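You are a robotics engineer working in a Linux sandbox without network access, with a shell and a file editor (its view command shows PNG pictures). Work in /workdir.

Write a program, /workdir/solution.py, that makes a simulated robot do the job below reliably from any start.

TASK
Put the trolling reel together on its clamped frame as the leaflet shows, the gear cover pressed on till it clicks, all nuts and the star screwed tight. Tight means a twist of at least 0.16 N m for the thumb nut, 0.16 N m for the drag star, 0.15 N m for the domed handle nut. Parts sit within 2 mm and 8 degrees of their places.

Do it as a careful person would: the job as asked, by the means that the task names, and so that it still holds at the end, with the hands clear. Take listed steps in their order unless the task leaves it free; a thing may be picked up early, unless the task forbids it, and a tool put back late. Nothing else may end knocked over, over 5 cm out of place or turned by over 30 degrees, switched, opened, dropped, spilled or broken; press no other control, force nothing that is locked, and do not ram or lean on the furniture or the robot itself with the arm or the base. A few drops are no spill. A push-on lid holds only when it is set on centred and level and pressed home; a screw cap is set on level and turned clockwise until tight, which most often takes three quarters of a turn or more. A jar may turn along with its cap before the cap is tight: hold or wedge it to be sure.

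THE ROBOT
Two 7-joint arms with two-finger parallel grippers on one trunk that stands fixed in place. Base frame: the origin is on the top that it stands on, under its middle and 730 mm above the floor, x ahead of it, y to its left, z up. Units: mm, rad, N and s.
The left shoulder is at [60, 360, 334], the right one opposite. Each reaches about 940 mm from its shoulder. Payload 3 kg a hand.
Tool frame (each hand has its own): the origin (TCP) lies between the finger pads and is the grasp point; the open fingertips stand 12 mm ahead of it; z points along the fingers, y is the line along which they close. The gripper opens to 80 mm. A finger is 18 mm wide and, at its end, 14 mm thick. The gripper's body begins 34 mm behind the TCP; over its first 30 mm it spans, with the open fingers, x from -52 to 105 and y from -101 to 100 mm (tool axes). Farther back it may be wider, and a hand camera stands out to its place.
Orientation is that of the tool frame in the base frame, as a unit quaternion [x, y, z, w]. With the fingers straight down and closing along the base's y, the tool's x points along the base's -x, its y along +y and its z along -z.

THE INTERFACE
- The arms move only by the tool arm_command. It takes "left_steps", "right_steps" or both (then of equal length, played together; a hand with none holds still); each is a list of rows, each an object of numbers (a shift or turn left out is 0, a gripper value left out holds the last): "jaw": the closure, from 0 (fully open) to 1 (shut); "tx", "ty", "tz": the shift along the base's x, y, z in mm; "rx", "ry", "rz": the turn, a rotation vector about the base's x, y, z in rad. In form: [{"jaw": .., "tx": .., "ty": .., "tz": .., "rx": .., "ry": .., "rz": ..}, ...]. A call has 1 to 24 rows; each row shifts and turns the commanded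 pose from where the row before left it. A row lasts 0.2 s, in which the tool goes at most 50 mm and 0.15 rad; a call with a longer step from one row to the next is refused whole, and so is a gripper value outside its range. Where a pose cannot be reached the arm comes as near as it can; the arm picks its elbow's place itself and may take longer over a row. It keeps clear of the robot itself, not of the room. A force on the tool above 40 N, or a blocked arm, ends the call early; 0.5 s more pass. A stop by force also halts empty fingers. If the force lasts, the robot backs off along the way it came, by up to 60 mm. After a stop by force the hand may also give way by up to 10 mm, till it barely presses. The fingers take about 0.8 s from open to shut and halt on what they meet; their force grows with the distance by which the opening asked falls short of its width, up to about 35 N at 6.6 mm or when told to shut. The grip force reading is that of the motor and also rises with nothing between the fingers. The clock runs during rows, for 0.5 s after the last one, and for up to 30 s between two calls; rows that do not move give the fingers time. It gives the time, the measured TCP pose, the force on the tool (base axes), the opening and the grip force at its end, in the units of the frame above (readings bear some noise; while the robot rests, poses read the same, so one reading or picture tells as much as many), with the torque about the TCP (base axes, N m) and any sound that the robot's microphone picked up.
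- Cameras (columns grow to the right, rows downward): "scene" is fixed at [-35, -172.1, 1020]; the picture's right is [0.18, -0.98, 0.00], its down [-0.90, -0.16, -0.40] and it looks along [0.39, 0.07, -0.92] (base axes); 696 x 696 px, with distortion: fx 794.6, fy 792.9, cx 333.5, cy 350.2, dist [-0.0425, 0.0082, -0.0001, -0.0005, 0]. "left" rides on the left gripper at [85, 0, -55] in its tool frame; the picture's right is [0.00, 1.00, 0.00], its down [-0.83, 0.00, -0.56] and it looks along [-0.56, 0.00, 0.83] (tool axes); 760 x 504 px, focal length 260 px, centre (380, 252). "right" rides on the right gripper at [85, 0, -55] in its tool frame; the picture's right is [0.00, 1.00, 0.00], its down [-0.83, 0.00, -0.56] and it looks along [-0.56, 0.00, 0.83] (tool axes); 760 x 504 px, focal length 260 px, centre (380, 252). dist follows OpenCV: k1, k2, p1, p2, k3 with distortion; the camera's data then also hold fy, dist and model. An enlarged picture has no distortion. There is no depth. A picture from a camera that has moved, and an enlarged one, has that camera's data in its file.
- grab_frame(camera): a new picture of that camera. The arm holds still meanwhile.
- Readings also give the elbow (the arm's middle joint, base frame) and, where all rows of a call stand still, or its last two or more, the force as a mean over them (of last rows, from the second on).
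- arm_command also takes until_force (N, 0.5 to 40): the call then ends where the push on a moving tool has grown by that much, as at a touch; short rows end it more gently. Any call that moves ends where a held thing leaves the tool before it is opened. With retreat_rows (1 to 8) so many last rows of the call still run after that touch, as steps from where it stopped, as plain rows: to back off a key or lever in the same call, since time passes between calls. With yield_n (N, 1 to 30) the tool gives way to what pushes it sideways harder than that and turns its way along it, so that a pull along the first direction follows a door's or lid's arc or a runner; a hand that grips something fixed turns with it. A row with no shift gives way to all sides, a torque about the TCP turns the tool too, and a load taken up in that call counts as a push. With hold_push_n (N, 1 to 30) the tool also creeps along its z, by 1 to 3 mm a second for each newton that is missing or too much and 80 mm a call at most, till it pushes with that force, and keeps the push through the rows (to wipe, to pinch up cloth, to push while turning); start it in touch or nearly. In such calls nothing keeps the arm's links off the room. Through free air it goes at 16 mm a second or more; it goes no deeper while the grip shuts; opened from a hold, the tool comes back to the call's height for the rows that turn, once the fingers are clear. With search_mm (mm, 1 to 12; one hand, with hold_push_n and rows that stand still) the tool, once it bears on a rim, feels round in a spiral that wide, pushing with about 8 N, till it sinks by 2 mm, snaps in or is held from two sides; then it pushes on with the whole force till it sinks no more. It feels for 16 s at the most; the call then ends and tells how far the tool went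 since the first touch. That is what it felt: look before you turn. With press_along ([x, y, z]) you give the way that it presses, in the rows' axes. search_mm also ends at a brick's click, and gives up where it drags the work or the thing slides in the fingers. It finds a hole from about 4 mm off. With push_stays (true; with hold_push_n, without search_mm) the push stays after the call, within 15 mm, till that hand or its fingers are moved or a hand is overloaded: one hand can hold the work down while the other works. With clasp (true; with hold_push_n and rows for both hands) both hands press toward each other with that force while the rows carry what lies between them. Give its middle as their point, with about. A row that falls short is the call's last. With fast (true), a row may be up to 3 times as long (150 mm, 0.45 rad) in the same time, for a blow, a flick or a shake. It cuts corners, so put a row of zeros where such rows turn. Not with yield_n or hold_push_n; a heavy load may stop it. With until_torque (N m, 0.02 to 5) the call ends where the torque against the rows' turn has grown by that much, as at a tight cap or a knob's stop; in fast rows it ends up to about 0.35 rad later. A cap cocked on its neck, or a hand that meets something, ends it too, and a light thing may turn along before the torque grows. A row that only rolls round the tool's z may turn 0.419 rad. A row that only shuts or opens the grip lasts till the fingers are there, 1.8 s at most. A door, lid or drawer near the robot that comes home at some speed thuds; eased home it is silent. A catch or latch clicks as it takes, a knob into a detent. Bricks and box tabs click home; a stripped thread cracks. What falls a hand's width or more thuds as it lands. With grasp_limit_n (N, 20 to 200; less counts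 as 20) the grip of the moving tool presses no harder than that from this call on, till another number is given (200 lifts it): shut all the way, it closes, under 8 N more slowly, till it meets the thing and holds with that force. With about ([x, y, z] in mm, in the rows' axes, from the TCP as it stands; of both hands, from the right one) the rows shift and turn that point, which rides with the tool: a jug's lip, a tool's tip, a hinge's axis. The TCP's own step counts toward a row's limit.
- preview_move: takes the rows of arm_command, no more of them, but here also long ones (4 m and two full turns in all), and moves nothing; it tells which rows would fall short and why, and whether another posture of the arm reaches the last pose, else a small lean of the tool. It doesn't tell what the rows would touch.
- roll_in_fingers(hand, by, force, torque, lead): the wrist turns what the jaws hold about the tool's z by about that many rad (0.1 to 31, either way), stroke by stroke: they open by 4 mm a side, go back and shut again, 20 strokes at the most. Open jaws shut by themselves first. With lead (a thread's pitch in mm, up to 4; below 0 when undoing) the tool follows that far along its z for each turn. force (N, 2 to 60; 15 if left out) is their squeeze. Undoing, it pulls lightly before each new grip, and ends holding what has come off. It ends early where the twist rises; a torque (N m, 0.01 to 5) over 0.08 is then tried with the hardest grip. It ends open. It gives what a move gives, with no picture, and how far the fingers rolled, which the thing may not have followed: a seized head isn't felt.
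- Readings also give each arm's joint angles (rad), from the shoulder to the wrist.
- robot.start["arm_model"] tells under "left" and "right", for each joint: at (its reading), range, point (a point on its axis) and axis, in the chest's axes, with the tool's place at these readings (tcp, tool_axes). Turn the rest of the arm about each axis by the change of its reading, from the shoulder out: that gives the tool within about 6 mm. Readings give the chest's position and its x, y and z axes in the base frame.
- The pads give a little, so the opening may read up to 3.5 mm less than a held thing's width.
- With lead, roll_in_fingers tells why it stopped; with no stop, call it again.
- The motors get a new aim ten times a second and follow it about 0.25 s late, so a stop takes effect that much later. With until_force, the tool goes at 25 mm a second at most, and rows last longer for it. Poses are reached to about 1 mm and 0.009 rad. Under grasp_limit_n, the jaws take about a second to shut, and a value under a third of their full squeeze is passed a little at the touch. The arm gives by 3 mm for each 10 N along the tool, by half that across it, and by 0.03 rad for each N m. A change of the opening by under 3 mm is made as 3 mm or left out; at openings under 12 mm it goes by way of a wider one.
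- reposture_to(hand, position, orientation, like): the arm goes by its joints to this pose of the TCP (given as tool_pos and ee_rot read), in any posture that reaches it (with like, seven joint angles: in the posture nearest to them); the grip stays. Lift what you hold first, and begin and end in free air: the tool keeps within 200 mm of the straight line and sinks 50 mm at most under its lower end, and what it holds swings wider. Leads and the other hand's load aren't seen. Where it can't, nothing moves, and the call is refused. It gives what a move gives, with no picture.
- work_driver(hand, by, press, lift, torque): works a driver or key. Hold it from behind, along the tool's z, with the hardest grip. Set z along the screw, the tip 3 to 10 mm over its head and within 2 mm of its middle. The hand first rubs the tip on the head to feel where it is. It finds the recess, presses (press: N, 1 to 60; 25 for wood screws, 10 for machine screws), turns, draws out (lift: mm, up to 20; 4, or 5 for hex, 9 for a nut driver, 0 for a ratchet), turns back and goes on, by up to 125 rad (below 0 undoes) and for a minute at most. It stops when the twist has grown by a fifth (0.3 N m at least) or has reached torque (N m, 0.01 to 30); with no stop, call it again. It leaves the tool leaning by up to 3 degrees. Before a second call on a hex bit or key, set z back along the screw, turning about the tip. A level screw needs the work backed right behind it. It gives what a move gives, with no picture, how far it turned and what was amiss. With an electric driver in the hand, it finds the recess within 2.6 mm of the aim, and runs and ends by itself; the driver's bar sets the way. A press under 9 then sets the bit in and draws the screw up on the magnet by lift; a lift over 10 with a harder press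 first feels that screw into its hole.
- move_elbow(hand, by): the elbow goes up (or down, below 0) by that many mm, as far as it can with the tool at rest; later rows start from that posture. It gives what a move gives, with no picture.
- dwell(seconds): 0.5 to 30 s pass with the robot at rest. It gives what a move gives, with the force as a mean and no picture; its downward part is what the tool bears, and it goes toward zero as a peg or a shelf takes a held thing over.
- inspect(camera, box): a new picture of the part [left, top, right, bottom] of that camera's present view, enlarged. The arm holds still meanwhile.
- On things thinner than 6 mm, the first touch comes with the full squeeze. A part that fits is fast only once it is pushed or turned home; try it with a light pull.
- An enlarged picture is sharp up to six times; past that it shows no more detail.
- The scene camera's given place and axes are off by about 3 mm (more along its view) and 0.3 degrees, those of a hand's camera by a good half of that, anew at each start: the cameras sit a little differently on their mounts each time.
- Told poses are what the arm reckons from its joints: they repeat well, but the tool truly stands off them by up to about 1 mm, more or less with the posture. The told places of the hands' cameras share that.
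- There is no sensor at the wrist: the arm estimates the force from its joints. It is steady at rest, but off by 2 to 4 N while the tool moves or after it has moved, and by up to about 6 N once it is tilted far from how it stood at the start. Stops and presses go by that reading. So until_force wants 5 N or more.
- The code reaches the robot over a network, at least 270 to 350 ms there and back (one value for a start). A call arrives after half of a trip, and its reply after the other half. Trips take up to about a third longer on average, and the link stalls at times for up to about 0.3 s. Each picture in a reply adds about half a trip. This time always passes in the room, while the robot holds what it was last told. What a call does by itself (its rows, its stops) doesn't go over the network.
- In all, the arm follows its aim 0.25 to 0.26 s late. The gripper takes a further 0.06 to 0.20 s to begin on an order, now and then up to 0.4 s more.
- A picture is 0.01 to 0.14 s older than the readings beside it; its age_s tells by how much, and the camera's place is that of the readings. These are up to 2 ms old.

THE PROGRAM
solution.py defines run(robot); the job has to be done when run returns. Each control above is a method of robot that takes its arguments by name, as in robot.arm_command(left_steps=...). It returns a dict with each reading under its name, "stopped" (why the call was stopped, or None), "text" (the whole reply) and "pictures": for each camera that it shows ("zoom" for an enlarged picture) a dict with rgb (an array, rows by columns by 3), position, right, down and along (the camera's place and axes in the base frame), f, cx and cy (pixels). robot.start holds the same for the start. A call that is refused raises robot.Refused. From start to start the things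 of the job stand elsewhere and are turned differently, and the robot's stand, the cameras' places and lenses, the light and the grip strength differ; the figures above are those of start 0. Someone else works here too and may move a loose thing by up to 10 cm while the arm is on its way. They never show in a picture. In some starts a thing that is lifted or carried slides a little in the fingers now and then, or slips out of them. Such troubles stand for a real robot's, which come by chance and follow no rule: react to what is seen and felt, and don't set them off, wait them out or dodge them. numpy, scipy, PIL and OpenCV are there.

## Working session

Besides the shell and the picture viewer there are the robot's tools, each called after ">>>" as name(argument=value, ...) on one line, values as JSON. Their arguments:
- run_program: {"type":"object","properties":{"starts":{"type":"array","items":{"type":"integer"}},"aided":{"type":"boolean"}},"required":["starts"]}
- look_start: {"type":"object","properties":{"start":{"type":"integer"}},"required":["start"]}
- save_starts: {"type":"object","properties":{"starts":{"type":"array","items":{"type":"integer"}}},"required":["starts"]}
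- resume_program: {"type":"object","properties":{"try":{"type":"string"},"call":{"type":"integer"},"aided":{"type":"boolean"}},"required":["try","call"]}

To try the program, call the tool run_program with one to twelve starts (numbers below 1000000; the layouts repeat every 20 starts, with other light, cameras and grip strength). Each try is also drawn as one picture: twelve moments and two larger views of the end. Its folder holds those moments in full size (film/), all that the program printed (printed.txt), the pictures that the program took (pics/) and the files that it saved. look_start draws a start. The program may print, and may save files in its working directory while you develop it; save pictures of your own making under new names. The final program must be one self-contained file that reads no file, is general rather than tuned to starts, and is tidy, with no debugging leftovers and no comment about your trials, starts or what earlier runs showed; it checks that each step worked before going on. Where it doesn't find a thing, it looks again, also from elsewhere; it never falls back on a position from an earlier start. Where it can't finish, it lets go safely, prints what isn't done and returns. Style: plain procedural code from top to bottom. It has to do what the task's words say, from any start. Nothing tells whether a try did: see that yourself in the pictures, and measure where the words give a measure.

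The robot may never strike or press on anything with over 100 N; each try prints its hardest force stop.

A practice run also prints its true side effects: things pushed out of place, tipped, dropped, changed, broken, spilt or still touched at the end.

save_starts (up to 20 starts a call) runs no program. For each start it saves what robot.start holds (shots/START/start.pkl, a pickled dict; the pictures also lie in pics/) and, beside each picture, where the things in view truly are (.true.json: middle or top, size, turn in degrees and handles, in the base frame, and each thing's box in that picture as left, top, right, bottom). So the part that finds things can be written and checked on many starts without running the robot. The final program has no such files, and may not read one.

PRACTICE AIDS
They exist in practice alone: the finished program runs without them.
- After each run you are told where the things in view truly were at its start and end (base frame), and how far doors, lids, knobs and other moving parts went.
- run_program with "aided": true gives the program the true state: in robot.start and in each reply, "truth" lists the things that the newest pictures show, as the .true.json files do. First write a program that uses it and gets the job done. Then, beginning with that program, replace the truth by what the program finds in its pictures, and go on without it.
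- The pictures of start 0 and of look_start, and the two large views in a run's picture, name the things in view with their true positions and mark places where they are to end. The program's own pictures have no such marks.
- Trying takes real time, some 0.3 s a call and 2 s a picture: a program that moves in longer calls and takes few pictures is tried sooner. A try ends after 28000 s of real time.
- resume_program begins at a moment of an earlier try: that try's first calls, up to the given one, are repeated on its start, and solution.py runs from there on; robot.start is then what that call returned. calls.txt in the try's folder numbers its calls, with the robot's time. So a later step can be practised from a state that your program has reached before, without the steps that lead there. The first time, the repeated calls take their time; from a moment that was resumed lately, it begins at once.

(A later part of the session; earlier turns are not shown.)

>>> run_program(starts=[140,141,142,143,147,148,150,152,155,157,159,166], aided=true)

```text
start 140: the program ran to its end; ended at 3833 s after 1701 calls; force stops 0; side effects: reel nut0 on the floor; picture: runs/037_start140/film.png
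truly, at the start (base frame, mm): reel pillar middle [415.0, 100.0, 36.0], turned -90.0 degrees; reel pillar middle [415.0, 165.0, 36.0], turned -90.0 degrees; reel foot middle [534.0, 174.0, 28.0], turned -138.0 degrees; wound reel spool middle [450.0, -330.0, 56.0], turned -90.0 degrees; reel head plate middle [445.0, -197.0, 43.0], turned -90.0 degrees; small pinion middle [249.0, 119.0, 15.0], turned 113.0 degrees; main gear middle [330.0, -347.0, 19.0], turned -90.0 degrees; black drag washer middle [350.0, 100.0, 19.0], turned -90.0 degrees; steel washer middle [293.0, 173.0, 9.0], turned -84.0 degrees; white spacer sleeve middle [260.0, -235.0, 16.0], turned 151.0 degrees; reel handle middle [134.0, -25.0, 15.0], turned -179.0 degrees; thumb nut middle [207.0, -183.0, 15.0], turned -35.0 degrees; thumb nut middle [287.0, -194.0, 15.0], turned 17.0 degrees; thumb nut middle [86.0, 41.0, 7.0], turned 12.0 degrees; gear cover middle [468.0, -7.0, 12.0], turned 6.0 degrees; drag star middle [330.0, -260.0, 19.0], turned -90.0 degrees
truly, at the end (base frame, mm): reel pillar middle [348.0, 25.0, 58.0], turned -97.0 degrees; reel pillar middle [348.0, -75.0, 58.0], turned -65.0 degrees; reel foot middle [284.0, -25.0, 58.0], turned -88.0 degrees; wound reel spool middle [340.0, -25.0, 67.0], turned -5.0 degrees; reel head plate middle [340.0, -25.0, 121.0], turned -89.0 degrees; main gear middle [370.0, -25.0, 101.0], turned -15.0 degrees; black drag washer middle [370.0, -25.0, 107.0], turned -115.0 degrees; reel handle middle [290.0, -26.0, 93.0], turned 90.0 degrees; thumb nut middle [349.0, -75.0, 106.0], turned -19.0 degrees; thumb nut middle [349.0, 25.0, 106.0], turned 40.0 degrees; gear cover middle [362.0, -25.0, 106.0], turned -87.0 degrees; drag star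 middle [370.0, -25.0, 133.0], turned -64.0 degrees; domed handle nut middle [215.0, 36.0, 9.0], turned 104.0 degrees; wire brush middle [370.0, -620.0, 170.0], turned -88.0 degrees
Setback: dropped on purpose.
Setback: dropped on purpose.
Setback: dropped on purpose.
Setback: dropped on purpose.
Setback: the handle is not on its seat.
Setback: dropped on purpose.
Setback: the handle is not on its seat.
Setback: the handle is not on its seat.
Setback: dropped on purpose.
Setback: the handle is not on its seat.
Setback: the handle is not on its seat.
Setback: dropped on purpose.
Setback: dropped on purpose.
Setback: the fingers met something on their way down to the handle.
Setback: the fingers met something on their way down to the handle.
Setback: the fingers met something on their way down to the handle.
Not done: handle, domed nut

start 141: the program ran to its end; ended at 4052 s after 1784 calls; force stops 1, the hardest at 40 N; side effects: none; picture: runs/037_start141/film.png
truly, at the start (base frame, mm): reel pillar middle [415.0, 100.0, 36.0], turned -90.0 degrees; reel pillar middle [415.0, 165.0, 36.0], turned -90.0 degrees; reel foot middle [482.0, 148.0, 36.0], turned -49.0 degrees; wound reel spool middle [450.0, -330.0, 56.0], turned -90.0 degrees; reel head plate middle [439.0, -186.0, 43.0], turned -83.0 degrees; small pinion middle [490.0, 227.0, 7.0], turned 89.0 degrees; main gear middle [330.0, -347.0, 19.0], turned -90.0 degrees; black drag washer middle [350.0, 100.0, 19.0], turned -90.0 degrees; steel washer middle [374.0, 161.0, 9.0], turned -89.0 degrees; white spacer sleeve middle [275.0, -270.0, 16.0], turned 80.0 degrees; reel handle middle [239.0, -47.0, 15.0], turned -88.0 degrees; thumb nut middle [256.0, 151.0, 15.0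], turned -130.0 degrees; thumb nut middle [207.0, 240.0, 7.0], turned -47.0 degrees; thumb nut middle [170.0, 59.0, 7.0], turned -86.0 degrees; gear cover middle [119.0, -97.0, 12.0], turned 79.0 degrees; drag star middle [330.0, -260.0, 19.0], turned -90.0 degrees
truly, at the end (base frame, mm): reel pillar middle [348.0, -75.0, 58.0], turned -74.0 degrees; reel pillar middle [348.0, 25.0, 58.0], turned -67.0 degrees; reel foot middle [284.0, -25.0, 58.0], turned -91.0 degrees; wound reel spool middle [340.0, -25.0, 67.0], turned -67.0 degrees; reel head plate middle [343.0, -25.0, 122.0], turned -90.0 degrees; small pinion middle [340.0, -25.0, 103.0], turned 9.0 degrees; steel washer middle [372.0, -25.0, 108.0], turned -149.0 degrees; white spacer sleeve middle [373.0, -25.0, 117.0], turned 53.0 degrees; reel handle middle [524.0, -112.0, 18.0], turned 91.0 degrees; thumb nut middle [456.0, -286.0, 15.0], turned 9.0 degrees; thumb nut middle [349.0, -75.0, 106.0], turned 180.0 degrees; thumb nut middle [349.0, 25.0, 106.0], turned 5.0 degrees; gear cover middle [364.0, -25.0, 105.0], turned -91.0 degrees; drag star middle [375.0, -25.0, 130.0], turned -79.0 degrees; domed handle nut middle [171.0, -176.0, 9.0], turned 150.0 degrees; wire brush middle [370.0, -620.0, 170.0], turned -88.0 degrees
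Setback: dropped on purpose.
Setback: dropped on purpose.
Setback: dropped on purpose.
Setback: dropped on purpose.
Setback: dropped on purpose.
Setback: the handle is not on its seat.
Setback: dropped on purpose.
Setback: the handle is not on its seat.
Setback: dropped on purpose.
Setback: dropped on purpose.
Setback: the handle is not where it was seen.
Setback: dropped on purpose.
Setback: dropped on purpose.
Setback: dropped on purpose.
Setback: the handle is not on its seat.
Setback: dropped on purpose.
Not done: handle, domed nut

start 142: the program ran to its end; ended at 3565 s after 1459 calls; force stops 1, the hardest at 40 N; side effects: none; picture: runs/037_start142/film.png
truly, at the start (base frame, mm): reel pillar middle [415.0, 100.0, 36.0], turned -90.0 degrees; reel pillar middle [415.0, 165.0, 36.0], turned -90.0 degrees; reel foot middle [213.0, 118.0, 36.0], turned 167.0 degrees; wound reel spool middle [450.0, -330.0, 56.0], turned -90.0 degrees; reel head plate middle [448.0, -185.0, 43.0], turned -90.0 degrees; small pinion middle [456.0, 24.0, 7.0], turned -166.0 degrees; main gear middle [330.0, -347.0, 19.0], turned -90.0 degrees; black drag washer middle [350.0, 100.0, 19.0], turned -90.0 degrees; steel washer middle [283.0, 106.0, 9.0], turned -86.0 degrees; white spacer sleeve middle [248.0, -313.0, 16.0], turned -50.0 degrees; reel handle middle [281.0, -203.0, 17.0], turned -97.0 degrees; thumb nut middle [454.0, -45.0, 7.0], turned -173.0 degrees; thumb nut middle [179.0, -107.0, 7.0], turned 119.0 degrees; thumb nut middle [493.0, -89.0, 7.0], turned 25.0 degrees; gear cover middle [334.0, -171.0, 20.0], turned -88.0 degrees; drag star middle [330.0, -260.0, 19.0], turned -90.0 degrees
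truly, at the end (base frame, mm): reel pillar middle [425.0, 59.0, 10.0], turned 68.0 degrees; reel foot middle [284.0, -25.0, 58.0], turned -90.0 degrees; wound reel spool middle [340.0, -25.0, 67.0], turned -26.0 degrees; reel head plate middle [341.0, -24.0, 120.0], turned -90.0 degrees; small pinion middle [340.0, -25.0, 101.0], turned 47.0 degrees; main gear middle [371.0, -24.0, 99.0], turned -77.0 degrees; black drag washer middle [371.0, -24.0, 105.0], turned -105.0 degrees; steel washer middle [371.0, -25.0, 108.0], turned -107.0 degrees; white spacer sleeve middle [420.0, -112.0, 7.0], turned 90.0 degrees; reel handle middle [281.0, -203.0, 17.0], turned -97.0 degrees; thumb nut middle [289.0, -25.0, 106.0], turned -159.0 degrees; thumb nut middle [349.0, -75.0, 106.0], turned 163.0 degrees; thumb nut middle [349.0, 25.0, 106.0], turned -24.0 degrees; gear cover middle [150.0, 136.0, 12.0], turned -29.0 degrees; drag star middle [330.0, -260.0, 19.0], turned -90.0 degrees; domed handle nut middle [73.0, -138.0, 9.0], turned 178.0 degrees
Setback: dropped on purpose.
Setback: dropped on purpose.
Setback: dropped on purpose.
Setback: the fingers met something on their way down to the pinion.
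Setback: dropped on purpose.
Setback: dropped on purpose.
Setback: the sleeve is not where it was seen.
Setback: the sleeve is not where it was seen.
Setback: the sleeve does not come to lie well.
Setback: the sleeve does not come to lie well.
Setback: the sleeve did not come with the hand.
Setback: the sleeve did not come with the hand.
Setback: the sleeve is not where it was seen.
Setback: the sleeve is not where it was seen.
Setback: the sleeve is not where it was seen.
Setback: the sleeve is not where it was seen.
Not done: sleeve, cover, star, handle, domed nut

start 143: the program ran to its end; ended at 1621 s after 672 calls; force stops 0; side effects: none; picture: runs/037_start143/film.png
truly, at the start (base frame, mm): reel pillar middle [415.0, -100.0, 36.0], turned -90.0 degrees; reel pillar middle [415.0, -35.0, 36.0], turned -90.0 degrees; reel foot middle [446.0, -204.0, 28.0], turned 155.0 degrees; wound reel spool middle [426.0, -558.0, 54.0], turned 60.0 degrees; reel head plate middle [447.0, -383.0, 43.0], turned -93.0 degrees; small pinion middle [150.0, -213.0, 7.0], turned -149.0 degrees; main gear middle [330.0, -547.0, 19.0], turned -90.0 degrees; black drag washer middle [350.0, -100.0, 19.0], turned -90.0 degrees; steel washer middle [278.0, -33.0, 9.0], turned -88.0 degrees; white spacer sleeve middle [205.0, -551.0, 16.0], turned 50.0 degrees; reel handle middle [225.0, -484.0, 23.0], turned -148.0 degrees; thumb nut middle [442.0, 29.0, 7.0], turned 178.0 degrees; thumb nut middle [512.0, -13.0, 15.0], turned 83.0 degrees; thumb nut middle [129.0, -74.0, 7.0], turned -3.0 degrees; gear cover middle [222.0, -196.0, 12.0], turned 18.0 degrees; drag star middle [330.0, -460.0, 19.0], turned -90.0 degrees
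truly, at the end (base frame, mm): reel pillar middle [158.0, 24.0, 28.0], turned -67.0 degrees; reel pillar middle [415.0, -35.0, 36.0], turned -90.0 degrees; reel foot middle [42.0, -162.0, 11.0], turned 132.0 degrees; wound reel spool middle [426.0, -558.0, 54.0], turned 60.0 degrees; reel head plate middle [447.0, -383.0, 43.0], turned -93.0 degrees; small pinion middle [150.0, -213.0, 7.0], turned -149.0 degrees; main gear middle [330.0, -547.0, 19.0], turned -90.0 degrees; black drag washer middle [350.0, -100.0, 19.0], turned -90.0 degrees; steel washer middle [278.0, -33.0, 9.0], turned -88.0 degrees; white spacer sleeve middle [205.0, -551.0, 16.0], turned 50.0 degrees; reel handle middle [225.0, -484.0, 23.0], turned -148.0 degrees; thumb nut middle [442.0, 29.0, 7.0], turned 178.0 degrees; thumb nut middle [512.0, -13.0, 15.0], turned 83.0 degrees; thumb nut middle [129.0, -74.0, 7.0], turned -3.0 degrees; gear cover middle [222.0, -196.0, 12.0], turned 18.0 degrees; drag star middle [330.0, -460.0, 19.0], turned -90.0 degrees
Setback: dropped on purpose.
Setback: the foot is not where it was seen.
Setback: there is no clear way for the hand.
Setback: the foot has moved.
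Setback: the foot is not where it was seen.
Setback: the foot is not where it was seen.
Setback: the foot is not where it was seen.
Setback: the foot is not where it was seen.
Setback: the foot is not where it was seen.
Setback: there is no clear way for the hand.
Setback: there is no clear way for the hand.
Setback: there is no clear way for the hand.
Setback: there is no clear way for the hand.
Setback: the foot is not where it was seen.
Not done: foot, pillar, pillar, spool, head plate, thumb nut, thumb nut, thumb nut, main gear, pinion, black washer, steel washer, sleeve, cover, star, handle, domed nut

start 147: the program ran to its end; ended at 3250 s after 1529 calls; force stops 0; side effects: none; picture: runs/037_start147/film.png
truly, at the start (base frame, mm): reel pillar middle [415.0, 100.0, 36.0], turned -90.0 degrees; reel pillar middle [415.0, 165.0, 36.0], turned -90.0 degrees; reel foot middle [207.0, -10.0, 28.0], turned 140.0 degrees; wound reel spool middle [450.0, -330.0, 56.0], turned -90.0 degrees; reel head plate middle [444.0, -181.0, 43.0], turned -87.0 degrees; small pinion middle [194.0, 200.0, 7.0], turned 133.0 degrees; main gear middle [330.0, -347.0, 19.0], turned -90.0 degrees; black drag washer middle [350.0, 100.0, 19.0], turned -90.0 degrees; steel washer middle [248.0, 141.0, 9.0], turned -56.0 degrees; white spacer sleeve middle [99.0, -194.0, 8.0], turned 36.0 degrees; reel handle middle [162.0, -115.0, 15.0], turned 115.0 degrees; thumb nut middle [145.0, 144.0, 7.0], turned -38.0 degrees; thumb nut middle [77.0, 171.0, 7.0], turned -178.0 degrees; thumb nut middle [137.0, 30.0, 7.0], turned -106.0 degrees; gear cover middle [309.0, -134.0, 20.0], turned -133.0 degrees; drag star middle [330.0, -260.0, 19.0], turned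 -90.0 degrees
truly, at the end (base frame, mm): reel foot middle [284.0, -25.0, 58.0], turned -90.0 degrees; wound reel spool middle [340.0, -25.0, 67.0], turned -118.0 degrees; reel head plate middle [343.0, -25.0, 122.0], turned -90.0 degrees; white spacer sleeve middle [374.0, -25.0, 117.0], turned 69.0 degrees; reel handle middle [377.0, -25.0, 154.0], turned 90.0 degrees; thumb nut middle [349.0, 25.0, 106.0], turned 48.0 degrees; thumb nut middle [324.0, -9.0, 104.0], turned 158.0 degrees; thumb nut middle [349.0, -75.0, 106.0], turned 135.0 degrees; gear cover middle [364.0, -25.0, 105.0], turned -88.0 degrees; drag star middle [375.0, -25.0, 131.0], turned -50.0 degrees; domed handle nut middle [248.0, -257.0, 17.0], turned -2.0 degrees; wire brush middle [370.0, -620.0, 170.0], turned -88.0 degrees
Setback: dropped on purpose.
Setback: the fingers met something on their way down to the pinion.
Setback: the handle is not on its seat.
Setback: the handle is not on its seat.
Setback: the handle is not on its seat.
Setback: the handle is not on its seat.
Setback: the handle is not on its seat.
Setback: dropped on purpose.
Setback: dropped on purpose.
Setback: the handle is not on its seat.
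Setback: the handle is not on its seat.
Setback: the handle is not on its seat.
Setback: the handle is not on its seat.
Setback: the handle is not on its seat.
Not done: handle, domed nut

start 148: the program ran to its end; ended at 3818 s after 1824 calls; force stops 0; side effects: none; picture: runs/037_start148/film.png
truly, at the start (base frame, mm): reel pillar middle [415.0, 100.0, 36.0], turned -90.0 degrees; reel pillar middle [415.0, 165.0, 36.0], turned -90.0 degrees; reel foot middle [467.0, 47.0, 28.0], turned -111.0 degrees; wound reel spool middle [450.0, -330.0, 56.0], turned -90.0 degrees; reel head plate middle [445.0, -193.0, 43.0], turned -90.0 degrees; small pinion middle [403.0, 226.0, 7.0], turned -6.0 degrees; main gear middle [330.0, -347.0, 19.0], turned -90.0 degrees; black drag washer middle [350.0, 100.0, 19.0], turned -90.0 degrees; steel washer middle [293.0, 138.0, 9.0], turned -115.0 degrees; white spacer sleeve middle [116.0, -65.0, 8.0], turned -30.0 degrees; reel handle middle [218.0, -140.0, 23.0], turned -170.0 degrees; thumb nut middle [114.0, -196.0, 7.0], turned -135.0 degrees; thumb nut middle [220.0, 4.0, 7.0], turned -24.0 degrees; thumb nut middle [456.0, -82.0, 7.0], turned -7.0 degrees; gear cover middle [332.0, -165.0, 20.0], turned -90.0 degrees; drag star middle [330.0, -260.0, 19.0], turned -90.0 degrees
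truly, at the end (base frame, mm): reel pillar middle [348.0, -75.0, 58.0], turned -82.0 degrees; reel pillar middle [348.0, 25.0, 58.0], turned -97.0 degrees; reel foot middle [284.0, -25.0, 58.0], turned 89.0 degrees; wound reel spool middle [340.0, -25.0, 67.0], turned -77.0 degrees; reel head plate middle [343.0, -25.0, 122.0], turned -90.0 degrees; small pinion middle [340.0, -25.0, 103.0], turned -92.0 degrees; reel handle middle [508.0, -44.0, 9.0], turned -95.0 degrees; thumb nut middle [349.0, -75.0, 106.0], turned -3.0 degrees; thumb nut middle [349.0, 25.0, 106.0], turned -6.0 degrees; gear cover middle [363.0, -25.0, 105.0], turned -90.0 degrees; drag star middle [374.0, -25.0, 131.0], turned -21.0 degrees; domed handle nut middle [192.0, -44.0, 9.0], turned 84.0 degrees; wire brush middle [370.0, -620.0, 170.0], turned -88.0 degrees
Setback: the hand was stopped: stopped in row 2 (right hand): the held thing left the tool; the commanded pose is now the measured one.
Setback: dropped on purpose.
Setback: dropped on purpose.
Setback: the hand fell short of its pose.
Setback: dropped on purpose.
Setback: dropped on purpose.
Setback: dropped on purpose.
Setback: dropped on purpose.
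Setback: dropped on purpose.
Setback: dropped on purpose.
Setback: dropped on purpose.
Setback: the handle is not on its seat.
Setback: dropped on purpose.
Setback: the handle is not where it was seen.
Setback: the handle is not where it was seen.
Setback: the handle is not where it was seen.
Setback: the handle is not where it was seen.
Setback: the handle is not where it was seen.
Setback: the handle is not where it was seen.
Setback: the handle is not where it was seen.
Setback: the handle is not where it was seen.
Not done: handle, domed nut

start 150: the program ran to its end; ended at 2839 s after 1297 calls; force stops 0; side effects: none; picture: runs/037_start150/film.png
truly, at the start (base frame, mm): reel pillar middle [415.0, -300.0, 36.0], turned -90.0 degrees; reel pillar middle [415.0, -235.0, 36.0], turned -90.0 degrees; reel foot middle [480.0, -459.0, 28.0], turned 79.0 degrees; wound reel spool middle [450.0, -730.0, 56.0], turned -90.0 degrees; reel head plate middle [449.0, -595.0, 43.0], turned -91.0 degrees; small pinion middle [266.0, -211.0, 15.0], turned -151.0 degrees; main gear middle [330.0, -747.0, 19.0], turned -90.0 degrees; black drag washer middle [350.0, -300.0, 19.0], turned -90.0 degrees; steel washer middle [287.0, -260.0, 9.0], turned -118.0 degrees; white spacer sleeve middle [269.0, -692.0, 16.0], turned -157.0 degrees; reel handle middle [282.0, -600.0, 17.0], turned 82.0 degrees; thumb nut middle [129.0, -482.0, 7.0], turned 142.0 degrees; thumb nut middle [176.0, -448.0, 7.0], turned -106.0 degrees; gear cover middle [98.0, -645.0, 12.0], turned 140.0 degrees; drag star middle [330.0, -659.0, 19.0], turned -90.0 degrees; domed handle nut middle [234.0, -745.0, 17.0], turned -92.0 degrees
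truly, at the end (base frame, mm): reel pillar middle [348.0, -475.0, 58.0], turned -134.0 degrees; reel pillar middle [349.0, -374.0, 58.0], turned -54.0 degrees; reel foot middle [284.0, -425.0, 58.0], turned -90.0 degrees; wound reel spool middle [340.0, -425.0, 67.0], turned -154.0 degrees; reel head plate middle [340.0, -424.0, 121.0], turned -90.0 degrees; main gear middle [330.0, -747.0, 19.0], turned -90.0 degrees; black drag washer middle [350.0, -300.0, 19.0], turned -90.0 degrees; white spacer sleeve middle [269.0, -692.0, 16.0], turned -157.0 degrees; reel handle middle [282.0, -600.0, 17.0], turned 82.0 degrees; drag star middle [330.0, -659.0, 19.0], turned -90.0 degrees; domed handle nut middle [234.0, -745.0, 17.0], turned -92.0 degrees
Setback: the hand was stopped: stopped in row 2 (right hand): the arm was blocked (upper arm on the other arm); the commanded pose is now the measured one.
Setback: the hand found no place to go to.
Setback: the hand found no place to go to.
Setback: the hand found no place to go to.
Setback: the hand found no place to go to.
Setback: dropped on purpose.
Setback: dropped on purpose.
Setback: the hand cannot reach its goal.
Setback: dropped on purpose.
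Setback: dropped on purpose.
Setback: dropped on purpose.
Setback: the thumb nut is not where it was seen.
Setback: the thumb nut is not where it was seen.
Setback: the thumb nut is not where it was seen.
Setback: the thumb nut is not where it was seen.
Setback: the thumb nut is not where it was seen.
Setback: the thumb nut is not where it was seen.
Setback: the thumb nut is not where it was seen.
Setback: the thumb nut is not where it was seen.
Setback: the thumb nut is not where it was seen.
Setback: the thumb nut is not where it was seen.
Setback: the thumb nut is not where it was seen.
Setback: the thumb nut is not where it was seen.
Not done: thumb nut, main gear, pinion, black washer, steel washer, sleeve, cover, star, handle, domed nut

start 152: the program ran to its end; ended at 3255 s after 1422 calls; force stops 0; side effects: none; picture: runs/037_start152/film.png
truly, at the start (base frame, mm): reel pillar middle [415.0, 100.0, 36.0], turned -90.0 degrees; reel pillar middle [415.0, 165.0, 36.0], turned -90.0 degrees; reel foot middle [447.0, 228.0, 28.0], turned -47.0 degrees; wound reel spool middle [427.0, -355.0, 54.0], turned -142.0 degrees; reel head plate middle [447.0, -205.0, 43.0], turned -93.0 degrees; small pinion middle [483.0, -39.0, 7.0], turned 130.0 degrees; main gear middle [330.0, -347.0, 19.0], turned -90.0 degrees; black drag washer middle [350.0, 100.0, 19.0], turned -90.0 degrees; steel washer middle [287.0, 133.0, 9.0], turned -114.0 degrees; white spacer sleeve middle [344.0, -148.0, 16.0], turned -1.0 degrees; reel handle middle [153.0, -106.0, 15.0], turned 76.0 degrees; thumb nut middle [371.0, 228.0, 7.0], turned -100.0 degrees; thumb nut middle [562.0, 178.0, 7.0], turned -44.0 degrees; thumb nut middle [101.0, 137.0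, 7.0], turned 10.0 degrees; gear cover middle [54.0, -169.0, 12.0], turned -143.0 degrees; drag star middle [330.0, -260.0, 19.0], turned -90.0 degrees
truly, at the end (base frame, mm): reel foot middle [284.0, -25.0, 58.0], turned -90.0 degrees; wound reel spool middle [340.0, -25.0, 67.0], turned -129.0 degrees; reel head plate middle [342.0, -25.0, 122.0], turned -90.0 degrees; small pinion middle [340.0, -25.0, 102.0], turned 125.0 degrees; main gear middle [371.0, -25.0, 100.0], turned -25.0 degrees; black drag washer middle [371.0, -25.0, 106.0], turned -104.0 degrees; steel washer middle [371.0, -25.0, 109.0], turned -121.0 degrees; white spacer sleeve middle [372.0, -25.0, 118.0], turned 20.0 degrees; reel handle middle [153.0, -106.0, 15.0], turned 76.0 degrees; thumb nut middle [349.0, 25.0, 106.0], turned -74.0 degrees; thumb nut middle [289.0, -25.0, 106.0], turned -89.0 degrees; thumb nut middle [349.0, -75.0, 106.0], turned 142.0 degrees; gear cover middle [150.0, 135.0, 12.0], turned 89.0 degrees; drag star middle [330.0, -260.0, 19.0], turned -90.0 degrees; domed handle nut middle [144.0, -21.0, 9.0], turned 6.0 degrees; wire brush middle [370.0, -620.0, 170.0], turned -88.0 degrees
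Setback: dropped on purpose.
Setback: dropped on purpose.
Setback: dropped on purpose.
Setback: the cover is not where it was seen.
Setback: dropped on purpose.
Setback: the cover does not go on.
Setback: dropped on purpose.
Setback: dropped on purpose.
Setback: dropped on purpose.
Setback: dropped on purpose.
Setback: dropped on purpose.
Setback: dropped on purpose.
Setback: dropped on purpose.
Setback: the cover does not go on.
Not done: cover, star, handle, domed nut

start 155: the program ran to its end; ended at 2215 s after 935 calls; force stops 0; side effects: none; picture: runs/037_start155/film.png
truly, at the start (base frame, mm): reel pillar middle [415.0, 100.0, 36.0], turned -90.0 degrees; reel pillar middle [415.0, 165.0, 36.0], turned -90.0 degrees; reel foot middle [236.0, -105.0, 28.0], turned -6.0 degrees; wound reel spool middle [450.0, -330.0, 56.0], turned -90.0 degrees; reel head plate middle [445.0, -193.0, 43.0], turned -90.0 degrees; small pinion middle [226.0, 246.0, 7.0], turned 20.0 degrees; main gear middle [330.0, -347.0, 19.0], turned -90.0 degrees; black drag washer middle [350.0, 100.0, 19.0], turned -90.0 degrees; steel washer middle [276.0, 159.0, 9.0], turned -76.0 degrees; white spacer sleeve middle [242.0, -331.0, 16.0], turned 79.0 degrees; reel handle middle [311.0, -198.0, 23.0], turned -177.0 degrees; thumb nut middle [260.0, -151.0, 15.0], turned 166.0 degrees; thumb nut middle [274.0, 75.0, 15.0], turned 47.0 degrees; thumb nut middle [98.0, 38.0, 7.0], turned 137.0 degrees; gear cover middle [176.0, -8.0, 12.0], turned 114.0 degrees; drag star middle [330.0, -260.0, 19.0], turned -90.0 degrees
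truly, at the end (base frame, mm): reel pillar middle [348.0, 25.0, 58.0], turned -83.0 degrees; reel pillar middle [348.0, -76.0, 58.0], turned -82.0 degrees; reel foot middle [284.0, -25.0, 58.0], turned -89.0 degrees; wound reel spool middle [340.0, -25.0, 67.0], turned -107.0 degrees; reel head plate middle [340.0, -26.0, 121.0], turned -90.0 degrees; small pinion middle [339.0, -25.0, 101.0], turned -71.0 degrees; main gear middle [370.0, -25.0, 101.0], turned -35.0 degrees; black drag washer middle [369.0, -26.0, 107.0], turned -106.0 degrees; steel washer middle [370.0, -26.0, 110.0], turned -152.0 degrees; white spacer sleeve middle [241.0, -330.0, 16.0], turned 78.0 degrees; reel handle middle [311.0, -198.0, 23.0], turned -177.0 degrees; thumb nut middle [349.0, 25.0, 106.0], turned -105.0 degrees; thumb nut middle [289.0, -25.0, 106.0], turned -176.0 degrees; gear cover middle [176.0, -8.0, 12.0], turned 114.0 degrees; domed handle nut middle [264.0, -268.0, 17.0], turned 72.0 degrees; wire brush middle [370.0, -620.0, 170.0], turned -88.0 degrees
Setback: dropped on purpose.
Setback: the thumb nut is not where it was seen.
Setback: dropped on purpose.
Setback: dropped on purpose.
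Setback: dropped on purpose.
Setback: dropped on purpose.
Setback: dropped on purpose.
Setback: the hand found no place to go to.
Setback: the sleeve was not found.
Setback: the hand found no place to go to.
Setback: the hand found no place to go to.
Setback: the hand found no place to go to.
Setback: the hand found no place to go to.
Setback: the hand found no place to go to.
Setback: the hand found no place to go to.
Setback: the hand found no place to go to.
Setback: the hand found no place to go to.
Setback: the hand found no place to go to.
Setback: the hand found no place to go to.
Setback: the hand found no place to go to.
Setback: the hand found no place to go to.
Setback: the hand found no place to go to.
Not done: sleeve, cover, star, handle, domed nut

start 157: the program ran to its end; ended at 2057 s after 769 calls; force stops 0; side effects: none; picture: runs/037_start157/film.png
truly, at the start (base frame, mm): reel pillar middle [415.0, 100.0, 36.0], turned -90.0 degrees; reel pillar middle [415.0, 165.0, 36.0], turned -90.0 degrees; reel foot middle [406.0, 233.0, 28.0], turned 8.0 degrees; wound reel spool middle [459.0, -45.0, 45.0], turned -178.0 degrees; reel head plate middle [440.0, -224.0, 43.0], turned -93.0 degrees; small pinion middle [599.0, 161.0, 7.0], turned 152.0 degrees; main gear middle [330.0, -347.0, 19.0], turned -90.0 degrees; black drag washer middle [350.0, 100.0, 19.0], turned -90.0 degrees; steel washer middle [350.0, 165.0, 18.0], turned -90.0 degrees; white spacer sleeve middle [264.0, -293.0, 16.0], turned -179.0 degrees; reel handle middle [178.0, 63.0, 15.0], turned -26.0 degrees; thumb nut middle [514.0, 236.0, 7.0], turned 13.0 degrees; thumb nut middle [165.0, -51.0, 7.0], turned 107.0 degrees; thumb nut middle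 [305.0, -180.0, 15.0], turned -15.0 degrees; gear cover middle [71.0, -202.0, 12.0], turned 90.0 degrees; drag star middle [330.0, -260.0, 19.0], turned -90.0 degrees
truly, at the end (base frame, mm): reel pillar middle [349.0, 25.0, 58.0], turned -112.0 degrees; reel pillar middle [349.0, -76.0, 58.0], turned -52.0 degrees; reel foot middle [284.0, -25.0, 58.0], turned -89.0 degrees; wound reel spool middle [340.0, -25.0, 67.0], turned -163.0 degrees; reel head plate middle [500.0, -46.0, 17.0], turned -27.0 degrees; small pinion middle [599.0, 161.0, 7.0], turned 152.0 degrees; main gear middle [330.0, -347.0, 19.0], turned -90.0 degrees; black drag washer middle [350.0, 100.0, 19.0], turned -90.0 degrees; steel washer middle [350.0, 165.0, 18.0], turned -90.0 degrees; white spacer sleeve middle [264.0, -293.0, 16.0], turned -179.0 degrees; reel handle middle [178.0, 63.0, 15.0], turned -26.0 degrees; thumb nut middle [514.0, 236.0, 7.0], turned 13.0 degrees; thumb nut middle [165.0, -51.0, 7.0], turned 107.0 degrees; thumb nut middle [305.0, -180.0, 15.0], turned -15.0 degrees; gear cover middle [71.0, -202.0, 12.0], turned 90.0 degrees; drag star middle [330.0, -260.0, 19.0], turned -90.0 degrees
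Setback: dropped on purpose.
Setback: the head plate is not where it was seen.
Setback: the head plate is not where it was seen.
Setback: the head plate is not where it was seen.
Setback: the head plate is not where it was seen.
Setback: the head plate is not where it was seen.
Setback: the head plate is not where it was seen.
Setback: the head plate is not where it was seen.
Setback: the head plate is not where it was seen.
Setback: the head plate is not where it was seen.
Setback: the head plate is not where it was seen.
Setback: the head plate is not where it was seen.
Not done: head plate, thumb nut, thumb nut, thumb nut, main gear, pinion, black washer, steel washer, sleeve, cover, star, handle, domed nut

start 159: the program ran to its end; ended at 3855 s after 1700 calls; force stops 0; side effects: none; picture: runs/037_start159/film.png
truly, at the start (base frame, mm): reel pillar middle [415.0, 100.0, 36.0], turned -90.0 degrees; reel pillar middle [415.0, 165.0, 36.0], turned -90.0 degrees; reel foot middle [445.0, 193.0, 36.0], turned -92.0 degrees; wound reel spool middle [237.0, -114.0, 51.0], turned 173.0 degrees; reel head plate middle [451.0, -186.0, 43.0], turned -91.0 degrees; small pinion middle [42.0, 106.0, 7.0], turned -151.0 degrees; main gear middle [330.0, -347.0, 19.0], turned -90.0 degrees; black drag washer middle [350.0, 100.0, 19.0], turned -90.0 degrees; steel washer middle [326.0, 170.0, 9.0], turned -100.0 degrees; white spacer sleeve middle [176.0, -288.0, 7.0], turned -87.0 degrees; reel handle middle [137.0, -193.0, 15.0], turned 48.0 degrees; thumb nut middle [258.0, 125.0, 15.0], turned 9.0 degrees; thumb nut middle [469.0, 121.0, 15.0], turned 159.0 degrees; thumb nut middle [172.0, 56.0, 7.0], turned -124.0 degrees; gear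 cover middle [121.0, -55.0, 12.0], turned 37.0 degrees; drag star middle [330.0, -260.0, 19.0], turned -90.0 degrees
truly, at the end (base frame, mm): reel pillar middle [348.0, 25.0, 58.0], turned -107.0 degrees; reel pillar middle [348.0, -75.0, 58.0], turned -153.0 degrees; reel foot middle [284.0, -25.0, 58.0], turned -90.0 degrees; reel head plate middle [342.0, -25.0, 122.0], turned -90.0 degrees; main gear middle [370.0, -25.0, 100.0], turned -133.0 degrees; black drag washer middle [371.0, -25.0, 106.0], turned -104.0 degrees; steel washer middle [371.0, -25.0, 109.0], turned -101.0 degrees; reel handle middle [468.0, -200.0, 23.0], turned 45.0 degrees; thumb nut middle [349.0, 25.0, 106.0], turned 10.0 degrees; thumb nut middle [349.0, -75.0, 106.0], turned -3.0 degrees; thumb nut middle [289.0, -25.0, 106.0], turned 142.0 degrees; gear cover middle [363.0, -25.0, 106.0], turned -91.0 degrees; drag star middle [373.0, -25.0, 132.0], turned -17.0 degrees; domed handle nut middle [221.0, -27.0, 9.0], turned 149.0 degrees; wire brush middle [370.0, -620.0, 170.0], turned -88.0 degrees
Setback: the head plate is not on its seat.
Setback: the head plate is not where it was seen.
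Setback: there is no clear way for the hand.
Setback: there is no clear way for the hand.
Setback: there is no clear way for the hand.
Setback: there is no clear way for the hand.
Setback: dropped on purpose.
Setback: the sleeve is not on its seat.
Setback: dropped on purpose.
Setback: the cover is not on its seat.
Setback: the handle has moved.
Setback: the handle is not where it was seen.
Setback: the handle is not in the hand as it should be.
Setback: dropped on purpose.
Setback: the handle is not where it was seen.
Setback: the handle is not where it was seen.
Setback: the handle is not where it was seen.
Setback: the handle is not where it was seen.
Setback: the handle is not where it was seen.
Setback: the handle is not where it was seen.
Setback: the handle did not come with the hand.
Setback: the handle is not where it was seen.
Not done: handle, domed nut

start 166: the program ran to its end; ended at 4283 s after 1992 calls; force stops 0; side effects: none; picture: runs/037_start166/film.png
truly, at the start (base frame, mm): reel pillar middle [415.0, -300.0, 36.0], turned -90.0 degrees; reel pillar middle [415.0, -235.0, 36.0], turned -90.0 degrees; reel foot middle [196.0, -369.0, 28.0], turned -169.0 degrees; wound reel spool middle [450.0, -730.0, 56.0], turned -90.0 degrees; reel head plate middle [444.0, -564.0, 43.0], turned -87.0 degrees; small pinion middle [233.0, -492.0, 7.0], turned 178.0 degrees; main gear middle [330.0, -747.0, 19.0], turned -90.0 degrees; black drag washer middle [350.0, -300.0, 19.0], turned -90.0 degrees; steel washer middle [262.0, -238.0, 9.0], turned -96.0 degrees; white spacer sleeve middle [149.0, -638.0, 8.0], turned -161.0 degrees; reel handle middle [232.0, -769.0, 23.0], turned 134.0 degrees; thumb nut middle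 [238.0, -299.0, 15.0], turned -28.0 degrees; thumb nut middle [459.0, -259.0, 15.0], turned -43.0 degrees; thumb nut middle [496.0, -166.0, 7.0], turned -173.0 degrees; gear cover middle [107.0, -528.0, 12.0], turned 82.0 degrees; drag star middle [330.0, -660.0, 19.0], turned -90.0 degrees
truly, at the end (base frame, mm): reel pillar middle [348.0, -475.0, 58.0], turned -141.0 degrees; reel foot middle [284.0, -425.0, 58.0], turned -90.0 degrees; wound reel spool middle [340.0, -425.0, 67.0], turned -162.0 degrees; reel head plate middle [341.0, -425.0, 121.0], turned -90.0 degrees; small pinion middle [303.0, -617.0, 15.0], turned -158.0 degrees; main gear middle [330.0, -747.0, 19.0], turned -90.0 degrees; black drag washer middle [490.0, -485.0, 2.0], turned 117.0 degrees; steel washer middle [317.0, -168.0, 1.0], turned -136.0 degrees; white spacer sleeve middle [149.0, -638.0, 8.0], turned -161.0 degrees; reel handle middle [232.0, -769.0, 23.0], turned 134.0 degrees; thumb nut middle [289.0, -425.0, 106.0], turned 138.0 degrees; thumb nut middle [349.0, -375.0, 106.0], turned 1.0 degrees; thumb nut middle [560.0, -273.0, 11.0], turned 145.0 degrees; gear cover middle [107.0, -528.0, 12.0], turned 82.0 degrees; drag star middle [330.0, -660.0, 19.0], turned -90.0 degrees; domed handle nut middle [307.0, -542.0, 17.0], turned 164.0 degrees
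Setback: dropped on purpose.
Setback: the foot is not where it was seen.
Setback: the foot was not found.
Setback: the pillar is not where it was seen.
Setback: dropped on purpose.
Setback: the hand was stopped: stopped in row 1 (right hand): the arm was blocked (arm near the robot's body); the commanded pose is now the measured one.
Setback: the hand was stopped: stopped in row 1 (right hand): the arm was blocked (arm near the robot's body); the commanded pose is now the measured one.
Setback: the hand was stopped: stopped in row 2 (right hand): the arm was blocked (arm near the robot's body); the commanded pose is now the measured one.
Setback: the hand was stopped: stopped in row 1 (right hand): the arm was blocked (arm near the robot's body); the commanded pose is now the measured one.
Setback: the hand was stopped: stopped in row 1 (right hand): the arm was blocked (arm near the robot's body); the commanded pose is now the measured one.
Setback: the hand was stopped: stopped in row 1 (right hand): the arm was blocked (arm near the robot's body); the commanded pose is now the measured one.
Setback: the domed nut is not where it was seen.
Setback: the domed nut is not where it was seen.
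Setback: the domed nut is not where it was seen.
Setback: dropped on purpose.
Setback: dropped on purpose.
Setback: dropped on purpose.
Setback: the thumb nut is not where it was seen.
Setback: dropped on purpose.
Setback: the hand cannot reach its goal.
Setback: the thumb nut is not where it was seen.
Setback: the thumb nut is not where it was seen.
Setback: the thumb nut is not where it was seen.
Setback: the thumb nut is not where it was seen.
Setback: the thumb nut is not where it was seen.
Setback: the thumb nut is not where it was seen.
Setback: the thumb nut is not where it was seen.
Setback: the thumb nut is not where it was seen.
Setback: the thumb nut is not where it was seen.
Setback: the hand found no place to go to.
Setback: the thumb nut is not where it was seen.
Setback: the thumb nut is not where it was seen.
Not done: thumb nut, main gear, pinion, black washer, steel washer, sleeve, cover, star, handle, domed nut
```

```bash
cd /workdir; grep -c CRASH runs/037_*/log.txt | grep -v ":0"; for s in 140 141 142 143 147 148 150 152 155 157 159 166; do echo "== $s"; awk '/DROP ON PURPOSE/{d=$0; sub(/DROP ON PURPOSE /,"",d); gsub(/ +/," ",d); f=1} f&&/^[0-9]+ hunt/{h=$0; sub(/^.*at\[[^]]*\] /,"",h); gsub(/ +/," ",h); sub(/cpu.*/,"",h); gsub(/(reel|thumb nut|drag|gear|white spacer|small|main|black|steel|domed handle nut) ?/,"",h); print d " -> " substr(h,1,95); f=0}' runs/037_start$s/log.txt | sed 's/\.0,/,/g; s/\.0\]/]/g' ; done | cut -c1-125
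```

```text
== 140
355 pillar [414.7 100.3 109. ] -> True [415.1 100.5 35.3]up1.0 0.77 [415. 165.8 35.9]up1.0 0.57 TRUTH pillar[415, 100, 36]y
715 thumb nut [ 228.5 -153.8 116.6] -> True [86.7 41.5 7.5]up1.0 0.72 [ 287.2 -193.3 14.9]up1.0 0.70 [ 229. -114.1 8.6]up0.9 
1454 cover [132.8 147.5 64.9] -> True [135.4 162.7 12.1]up1.0 0.84 TRUTH cover[135, 162, 12]y82.0t0; 
1627 star [ 329. -258.3 92.4] -> True [ 320. -250.4 23.1]up0.9 0.82 TRUTH star[320, -251, 23]y-90.0t25; 
2242 handle [370.6 -23.7 178.9] -> False TRUTH handle[231, -82, 45]y31.0t36; 
2863 handle [375.4 -24.7 235.1] -> True [375.4 -24.1 153.5]up1.0 0.76 TRUTH handle[376, -25, 154]y-90.0t5; 
3356 handle [371.2 -21.2 180.5] -> True [311.2 -19.5 108.4]up1.0 0.68 TRUTH handle[311, -20, 109]y-93.0t0; 
3620 handle [370.2 -27.6 179.4] -> True [291.1 -25. 94.6]up-0.7 0.38 TRUTH handle[290, -25, 93]y90.0t135; 
== 141
654 thumb nut [288.3 157.5 184.6] -> True [287.3 156.7 15.3]up1.0 0.75 TRUTH [289, -25, 106]y-148.0t0; [289, 157, 15]y-3
1189 cover [369.7 -25.7 194.1] -> True [363.3 -25. 117.3]up1.0 0.75 TRUTH cover[364, -25, 118]y-83.0t14; 
1387 star [371.2 -67.6 172.6] -> True [ 406.3 -129.7 20.1]up1.0 0.67 TRUTH star[408, -130, 19]y62.0t165; 
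1443 star [ 406.6 -129. 81.9] -> True [ 401.1 -135.8 12.6]up1.0 0.78 TRUTH 
1820 handle [239.5 -94.9 61.5] -> True [238.5 -47.9 13.9]up1.0 0.76 TRUTH handle[239, -48, 15]y-88.0t0; 
2343 handle [366.1 -27.3 175.9] -> True [315.6 -35. 103.1]up0.0 0.54 TRUTH handle[316, -35, 103]y93.0t87; 
2624 handle [376.3 -73.7 198. ] -> True [376.7 -25.5 152.6]up1.0 0.78 TRUTH handle[377, -26, 154]y90.0t6; 
2720 handle [404.6 -36.7 186.8] -> True [352.8 -50.3 172.4]up-0.9 0.47 TRUTH handle[435, -88, 13]y47.0t92; 
3099 handle [361.4 -17.6 176.7] -> False TRUTH handle[197, -33, 9]y-65.0t87; 
3522 handle [358.6 -20.7 179.2] -> True [355.7 -21. 149.5]up1.0 0.81 TRUTH handle[356, -21, 151]y93.0t2; 
3684 handle [ 420.7 -208.4 89.2] -> True [ 392.8 -219.6 16.5]up0.0 0.59 TRUTH handle[391, -220, 17]y-64.0t87; 
== 142
397 pillar [392.8 27.3 174.6] -> True [412.7 37.1 25.9]up0.0 0.63 TRUTH pillar[349, 25, 58]y-70.0t0; pillar[412, 37, 2
454 pillar [434.3 24.4 96.7] -> True [343.6 33.1 60.5]up0.9 0.43 TRUTH pillar[349, 25, 58]y-70.0t0; pillar[426, 59, 1
586 spool [ 450.7 -329.6 153.5] -> True [ 451.1 -330.2 55.8]up1.0 0.80 TRUTH wound spool[450, -330, 56]y-89.0t0; 
1411 sleeve [ 347.4 -175.8 159.4] -> True [ 347. -175.8 39.3]up1.0 0.86 TRUTH sleeve[346, -176, 40]y-48.0t0; 
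1476 sleeve [ 360. -133.6 183.9] -> True [401.1 -66.6 30.8]up0.1 0.32 TRUTH sleeve[353, -112, 7]y90.0t90; 
== 143
238 foot [ 299.7 -225.6 166.5] -> True [ 289.7 -233.4 137.4]up-0.0 0.28 TRUTH foot[486, -109, 19]y-33.0t90; 
== 147
201 foot [205.7 -13.8 190. ] -> True [210.5 -7.9 27.9]up1.0 0.70 TRUTH foot[208, -9, 28]y140.0t0; 
2450 handle [371.5 -21.8 173.9] -> True [334.8 -18.1 132.2]up1.0 0.78 TRUTH handle[332, -19, 133]y88.0t0; 
2594 handle [ 410.2 -192.6 150.3] -> True [ 398.5 -220.6 16.9]up0.0 0.60 TRUTH handle[395, -223, 17]y163.0t87; 
== 148
660 head plate [ 476. -192.1 174.1] -> True [ 446.9 -190.9 43.8]up1.0 0.65 TRUTH head plate[446, -192, 43]y-89.0t0; 
763 head plate [ 476.4 -189.7 144.3] -> True [ 446.3 -192. 44.1]up1.0 0.70 TRUTH head plate[445, -193, 43]y-89.0t0; 
1216 pinion [402.7 148. 186.2] -> True [465.1 119.2 16.9]up-0.1 0.50 TRUTH pinion[465, 119, 16]y-114.0t90; 
1437 black washer [351.4 100.7 83.2] -> True [350.7 99.5 18.3]up1.0 0.86 TRUTH washer[349, 99, 19]y-93.0t0; washer[293, 138, 
1505 black washer [361.5 59.9 193.9] -> True [384.1 134.8 9.5]up1.0 0.92 TRUTH washer[383, 134, 10]y-80.0t0; washer[293, 138,
1718 sleeve [118.5 -64.8 86.1] -> True [119.1 -61.6 7.6]up1.0 0.78 TRUTH sleeve[118, -62, 8]y-31.0t0; 
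1812 sleeve [201.1 -67.1 183.1] -> True [201.1 -66.8 7.9]up1.0 0.87 TRUTH sleeve[200, -67, 8]y20.0t0; 
2386 handle [ 407.4 -161.9 183.2] -> True [ 384.9 -154.9 22. ]up1.0 0.79 TRUTH handle[384, -156, 23]y166.0t0; 
2480 handle [371.4 -29.1 180.8] -> True [293.3 -24.1 105. ]up-0.1 0.41 TRUTH handle[294, -25, 100]y95.0t114; 
2837 handle [377.3 23.6 234.4] -> False TRUTH handle[508, -44, 9]y-95.0t87; 
== 150
468 foot [ 475.2 -376.8 101.3] -> True [ 481.8 -372.1 28.2]up1.0 0.79 TRUTH foot[482, -373, 28]y120.0t0; 
908 head plate [ 452.5 -529.2 163.8] -> True [ 428.2 -531.5 57.7]up1.0 0.45 TRUTH head plate[430, -537, 55]y-93.0t12; 
1136 thumb nut [ 197.8 -196.5 315.4] -> False [ 128.8 -481.4 6.8]up1.0 0.34 [ 136.3 -751.3 7.8]up1.0 0.43 TRUTH [129, -482, 7
1259 thumb nut [ 134.2 -749.4 81.9] -> True [ 136.1 -748.7 6.8]up1.0 0.63 [ 129.9 -479.5 8. ]up1.0 0.49 [ 528.6 -651.3 37.2]u
1309 thumb nut [ 138.8 -749.5 64.2] -> True [ 136.9 -747.2 7. ]up1.0 0.68 [ 129.9 -479.5 8. ]up1.0 0.49 [ 528.6 -651.3 37.2]u
== 152
455 spool [ 427.1 -353.5 153.5] -> True [ 393.6 -363.7 54.7]up1.0 0.41 TRUTH wound spool[391, -366, 53]y-144.0t16; wound spo
559 spool [ 396.2 -338.6 218.9] -> True [ 386.1 -336.5 56.3]up0.9 0.52 TRUTH wound spool[385, -337, 53]y-130.0t16; 
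1452 cover [279.1 -89.6 364.8] -> False TRUTH cover[18, -156, 12]y-55.0t180; 
1876 cover [370.8 -27.1 193.7] -> True [365.4 -23.4 123.7]up1.0 0.61 TRUTH cover[365, -24, 123]y93.0t175; 
2153 cover [ 436.9 -198.8 76.2] -> True [ 424.4 -190.6 19.5]up1.0 0.70 TRUTH cover[424, -192, 20]y60.0t180; 
2237 cover [ 430.9 -194.7 65.2] -> True [ 420.5 -187.9 19.8]up1.0 0.71 TRUTH cover[420, -190, 20]y60.0t180; 
2433 cover [370.3 -28.1 191.4] -> True [366.2 -25. 122.8]up1.0 0.64 TRUTH cover[366, -26, 123]y99.0t175; 
2617 cover [374.8 -24.9 192.6] -> True [366.3 -24.7 123. ]up-1.0 0.47 TRUTH cover[366, -26, 123]y94.0t175; 
2780 cover [376.3 -26.3 193.7] -> True [365.9 -22.3 122.9]up1.0 0.60 TRUTH cover[366, -24, 123]y89.0t175; 
2876 cover [378.2 -23.6 169.3] -> True [366.2 -23.1 119.4]up1.0 0.48 TRUTH cover[366, -24, 123]y89.0t175; 
2974 cover [369.5 -23.5 199.8] -> True [365.8 -22.7 122.6]up1.0 0.61 TRUTH cover[366, -24, 123]y88.0t175; 
== 155
598 thumb nut [276.7 59.8 150.6] -> True [98. 36.8 7. ]up1.0 0.70 [ 259.7 -152.5 14.7]up1.0 0.69 [365.8 30.7 74.2]up0.5 0.38 
1060 thumb nut [100.7 34.9 88.3] -> True [125.3 108.8 7.1]up1.0 0.61 TRUTH [349, 25, 106]y-105.0t0; [289, -25, 106]y-16
1215 main gear [ 329.8 -348.3 59.6] -> True [ 329.9 -348.5 18.8]up1.0 0.52 TRUTH [330, -347, 19]y-90.0t0; cover[176, -8, 12.
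1330 main gear [ 329.2 -349. 76.8] -> True [ 330.5 -348.4 18.4]up1.0 0.52 TRUTH [331, -347, 19]y-90.0t0; cover[176, -8, 12.
1416 main gear [ 330.3 -347.1 67.2] -> True [ 330.1 -348.3 18.5]up1.0 0.52 TRUTH [330, -347, 19]y-90.0t0; cover[176, -8, 12.
== 157
488 head plate [393.6 -53.9 173.7] -> False TRUTH head plate[513, -49, 21]y-33.0t137; 
== 159
1551 sleeve [ 186.7 -287.4 53.7] -> True [ 163.8 -295.3 7.1]up-0.0 0.70 TRUTH sleeve[163, -295, 7]y-92.0t90; 
1913 cover [118. -50.1 77.8] -> True [107.8 -55.9 11.6]up1.0 0.76 TRUTH cover[107, -55, 12]y49.0t0; 
2910 handle [359.2 -22.1 175.9] -> True [360.7 -19.6 130.4]up-1.0 0.48 TRUTH handle[359, -19, 129]y78.0t176; 
== 166
238 domed nut [ 278.1 -549. 151.5] -> True [ 308.6 -541.9 16.1]up-1.0 0.63 TRUTH [238, -299, 15]y-28.0t0; [459, -259, 15]
912 spool [ 452. -731.4 166.7] -> True [ 452.1 -730.6 56.3]up1.0 0.71 TRUTH wound spool[450, -730, 56]y-87.0t0; 
1760 thumb nut [ 499.4 -164.8 87.4] -> True [ 502.8 -192.5 10.5]up-1.0 0.65 [ 461.9 -259.1 14.9]up1.0 0.30 [ 241.1 -299.7 13.
1878 thumb nut [ 502.6 -194.7 54.5] -> True [ 508.9 -174.5 7. ]up-1.0 0.67 [ 461.9 -259.1 14.9]up1.0 0.30 [ 241.1 -299.7 13.7
2274 thumb nut [ 365. -314.5 188.3] -> True [ 404.4 -400.5 51. ]up0.6 0.36 [ 461.9 -259.1 14.9]up1.0 0.30 [ 241.1 -299.7 13.7
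2450 thumb nut [ 244.8 -293.1 58.2] -> True [ 242.5 -300.3 13. ]up1.0 0.59 [ 461.8 -260.9 16. ]up0.9 0.32 [ 211. -770.7 14.9]
```

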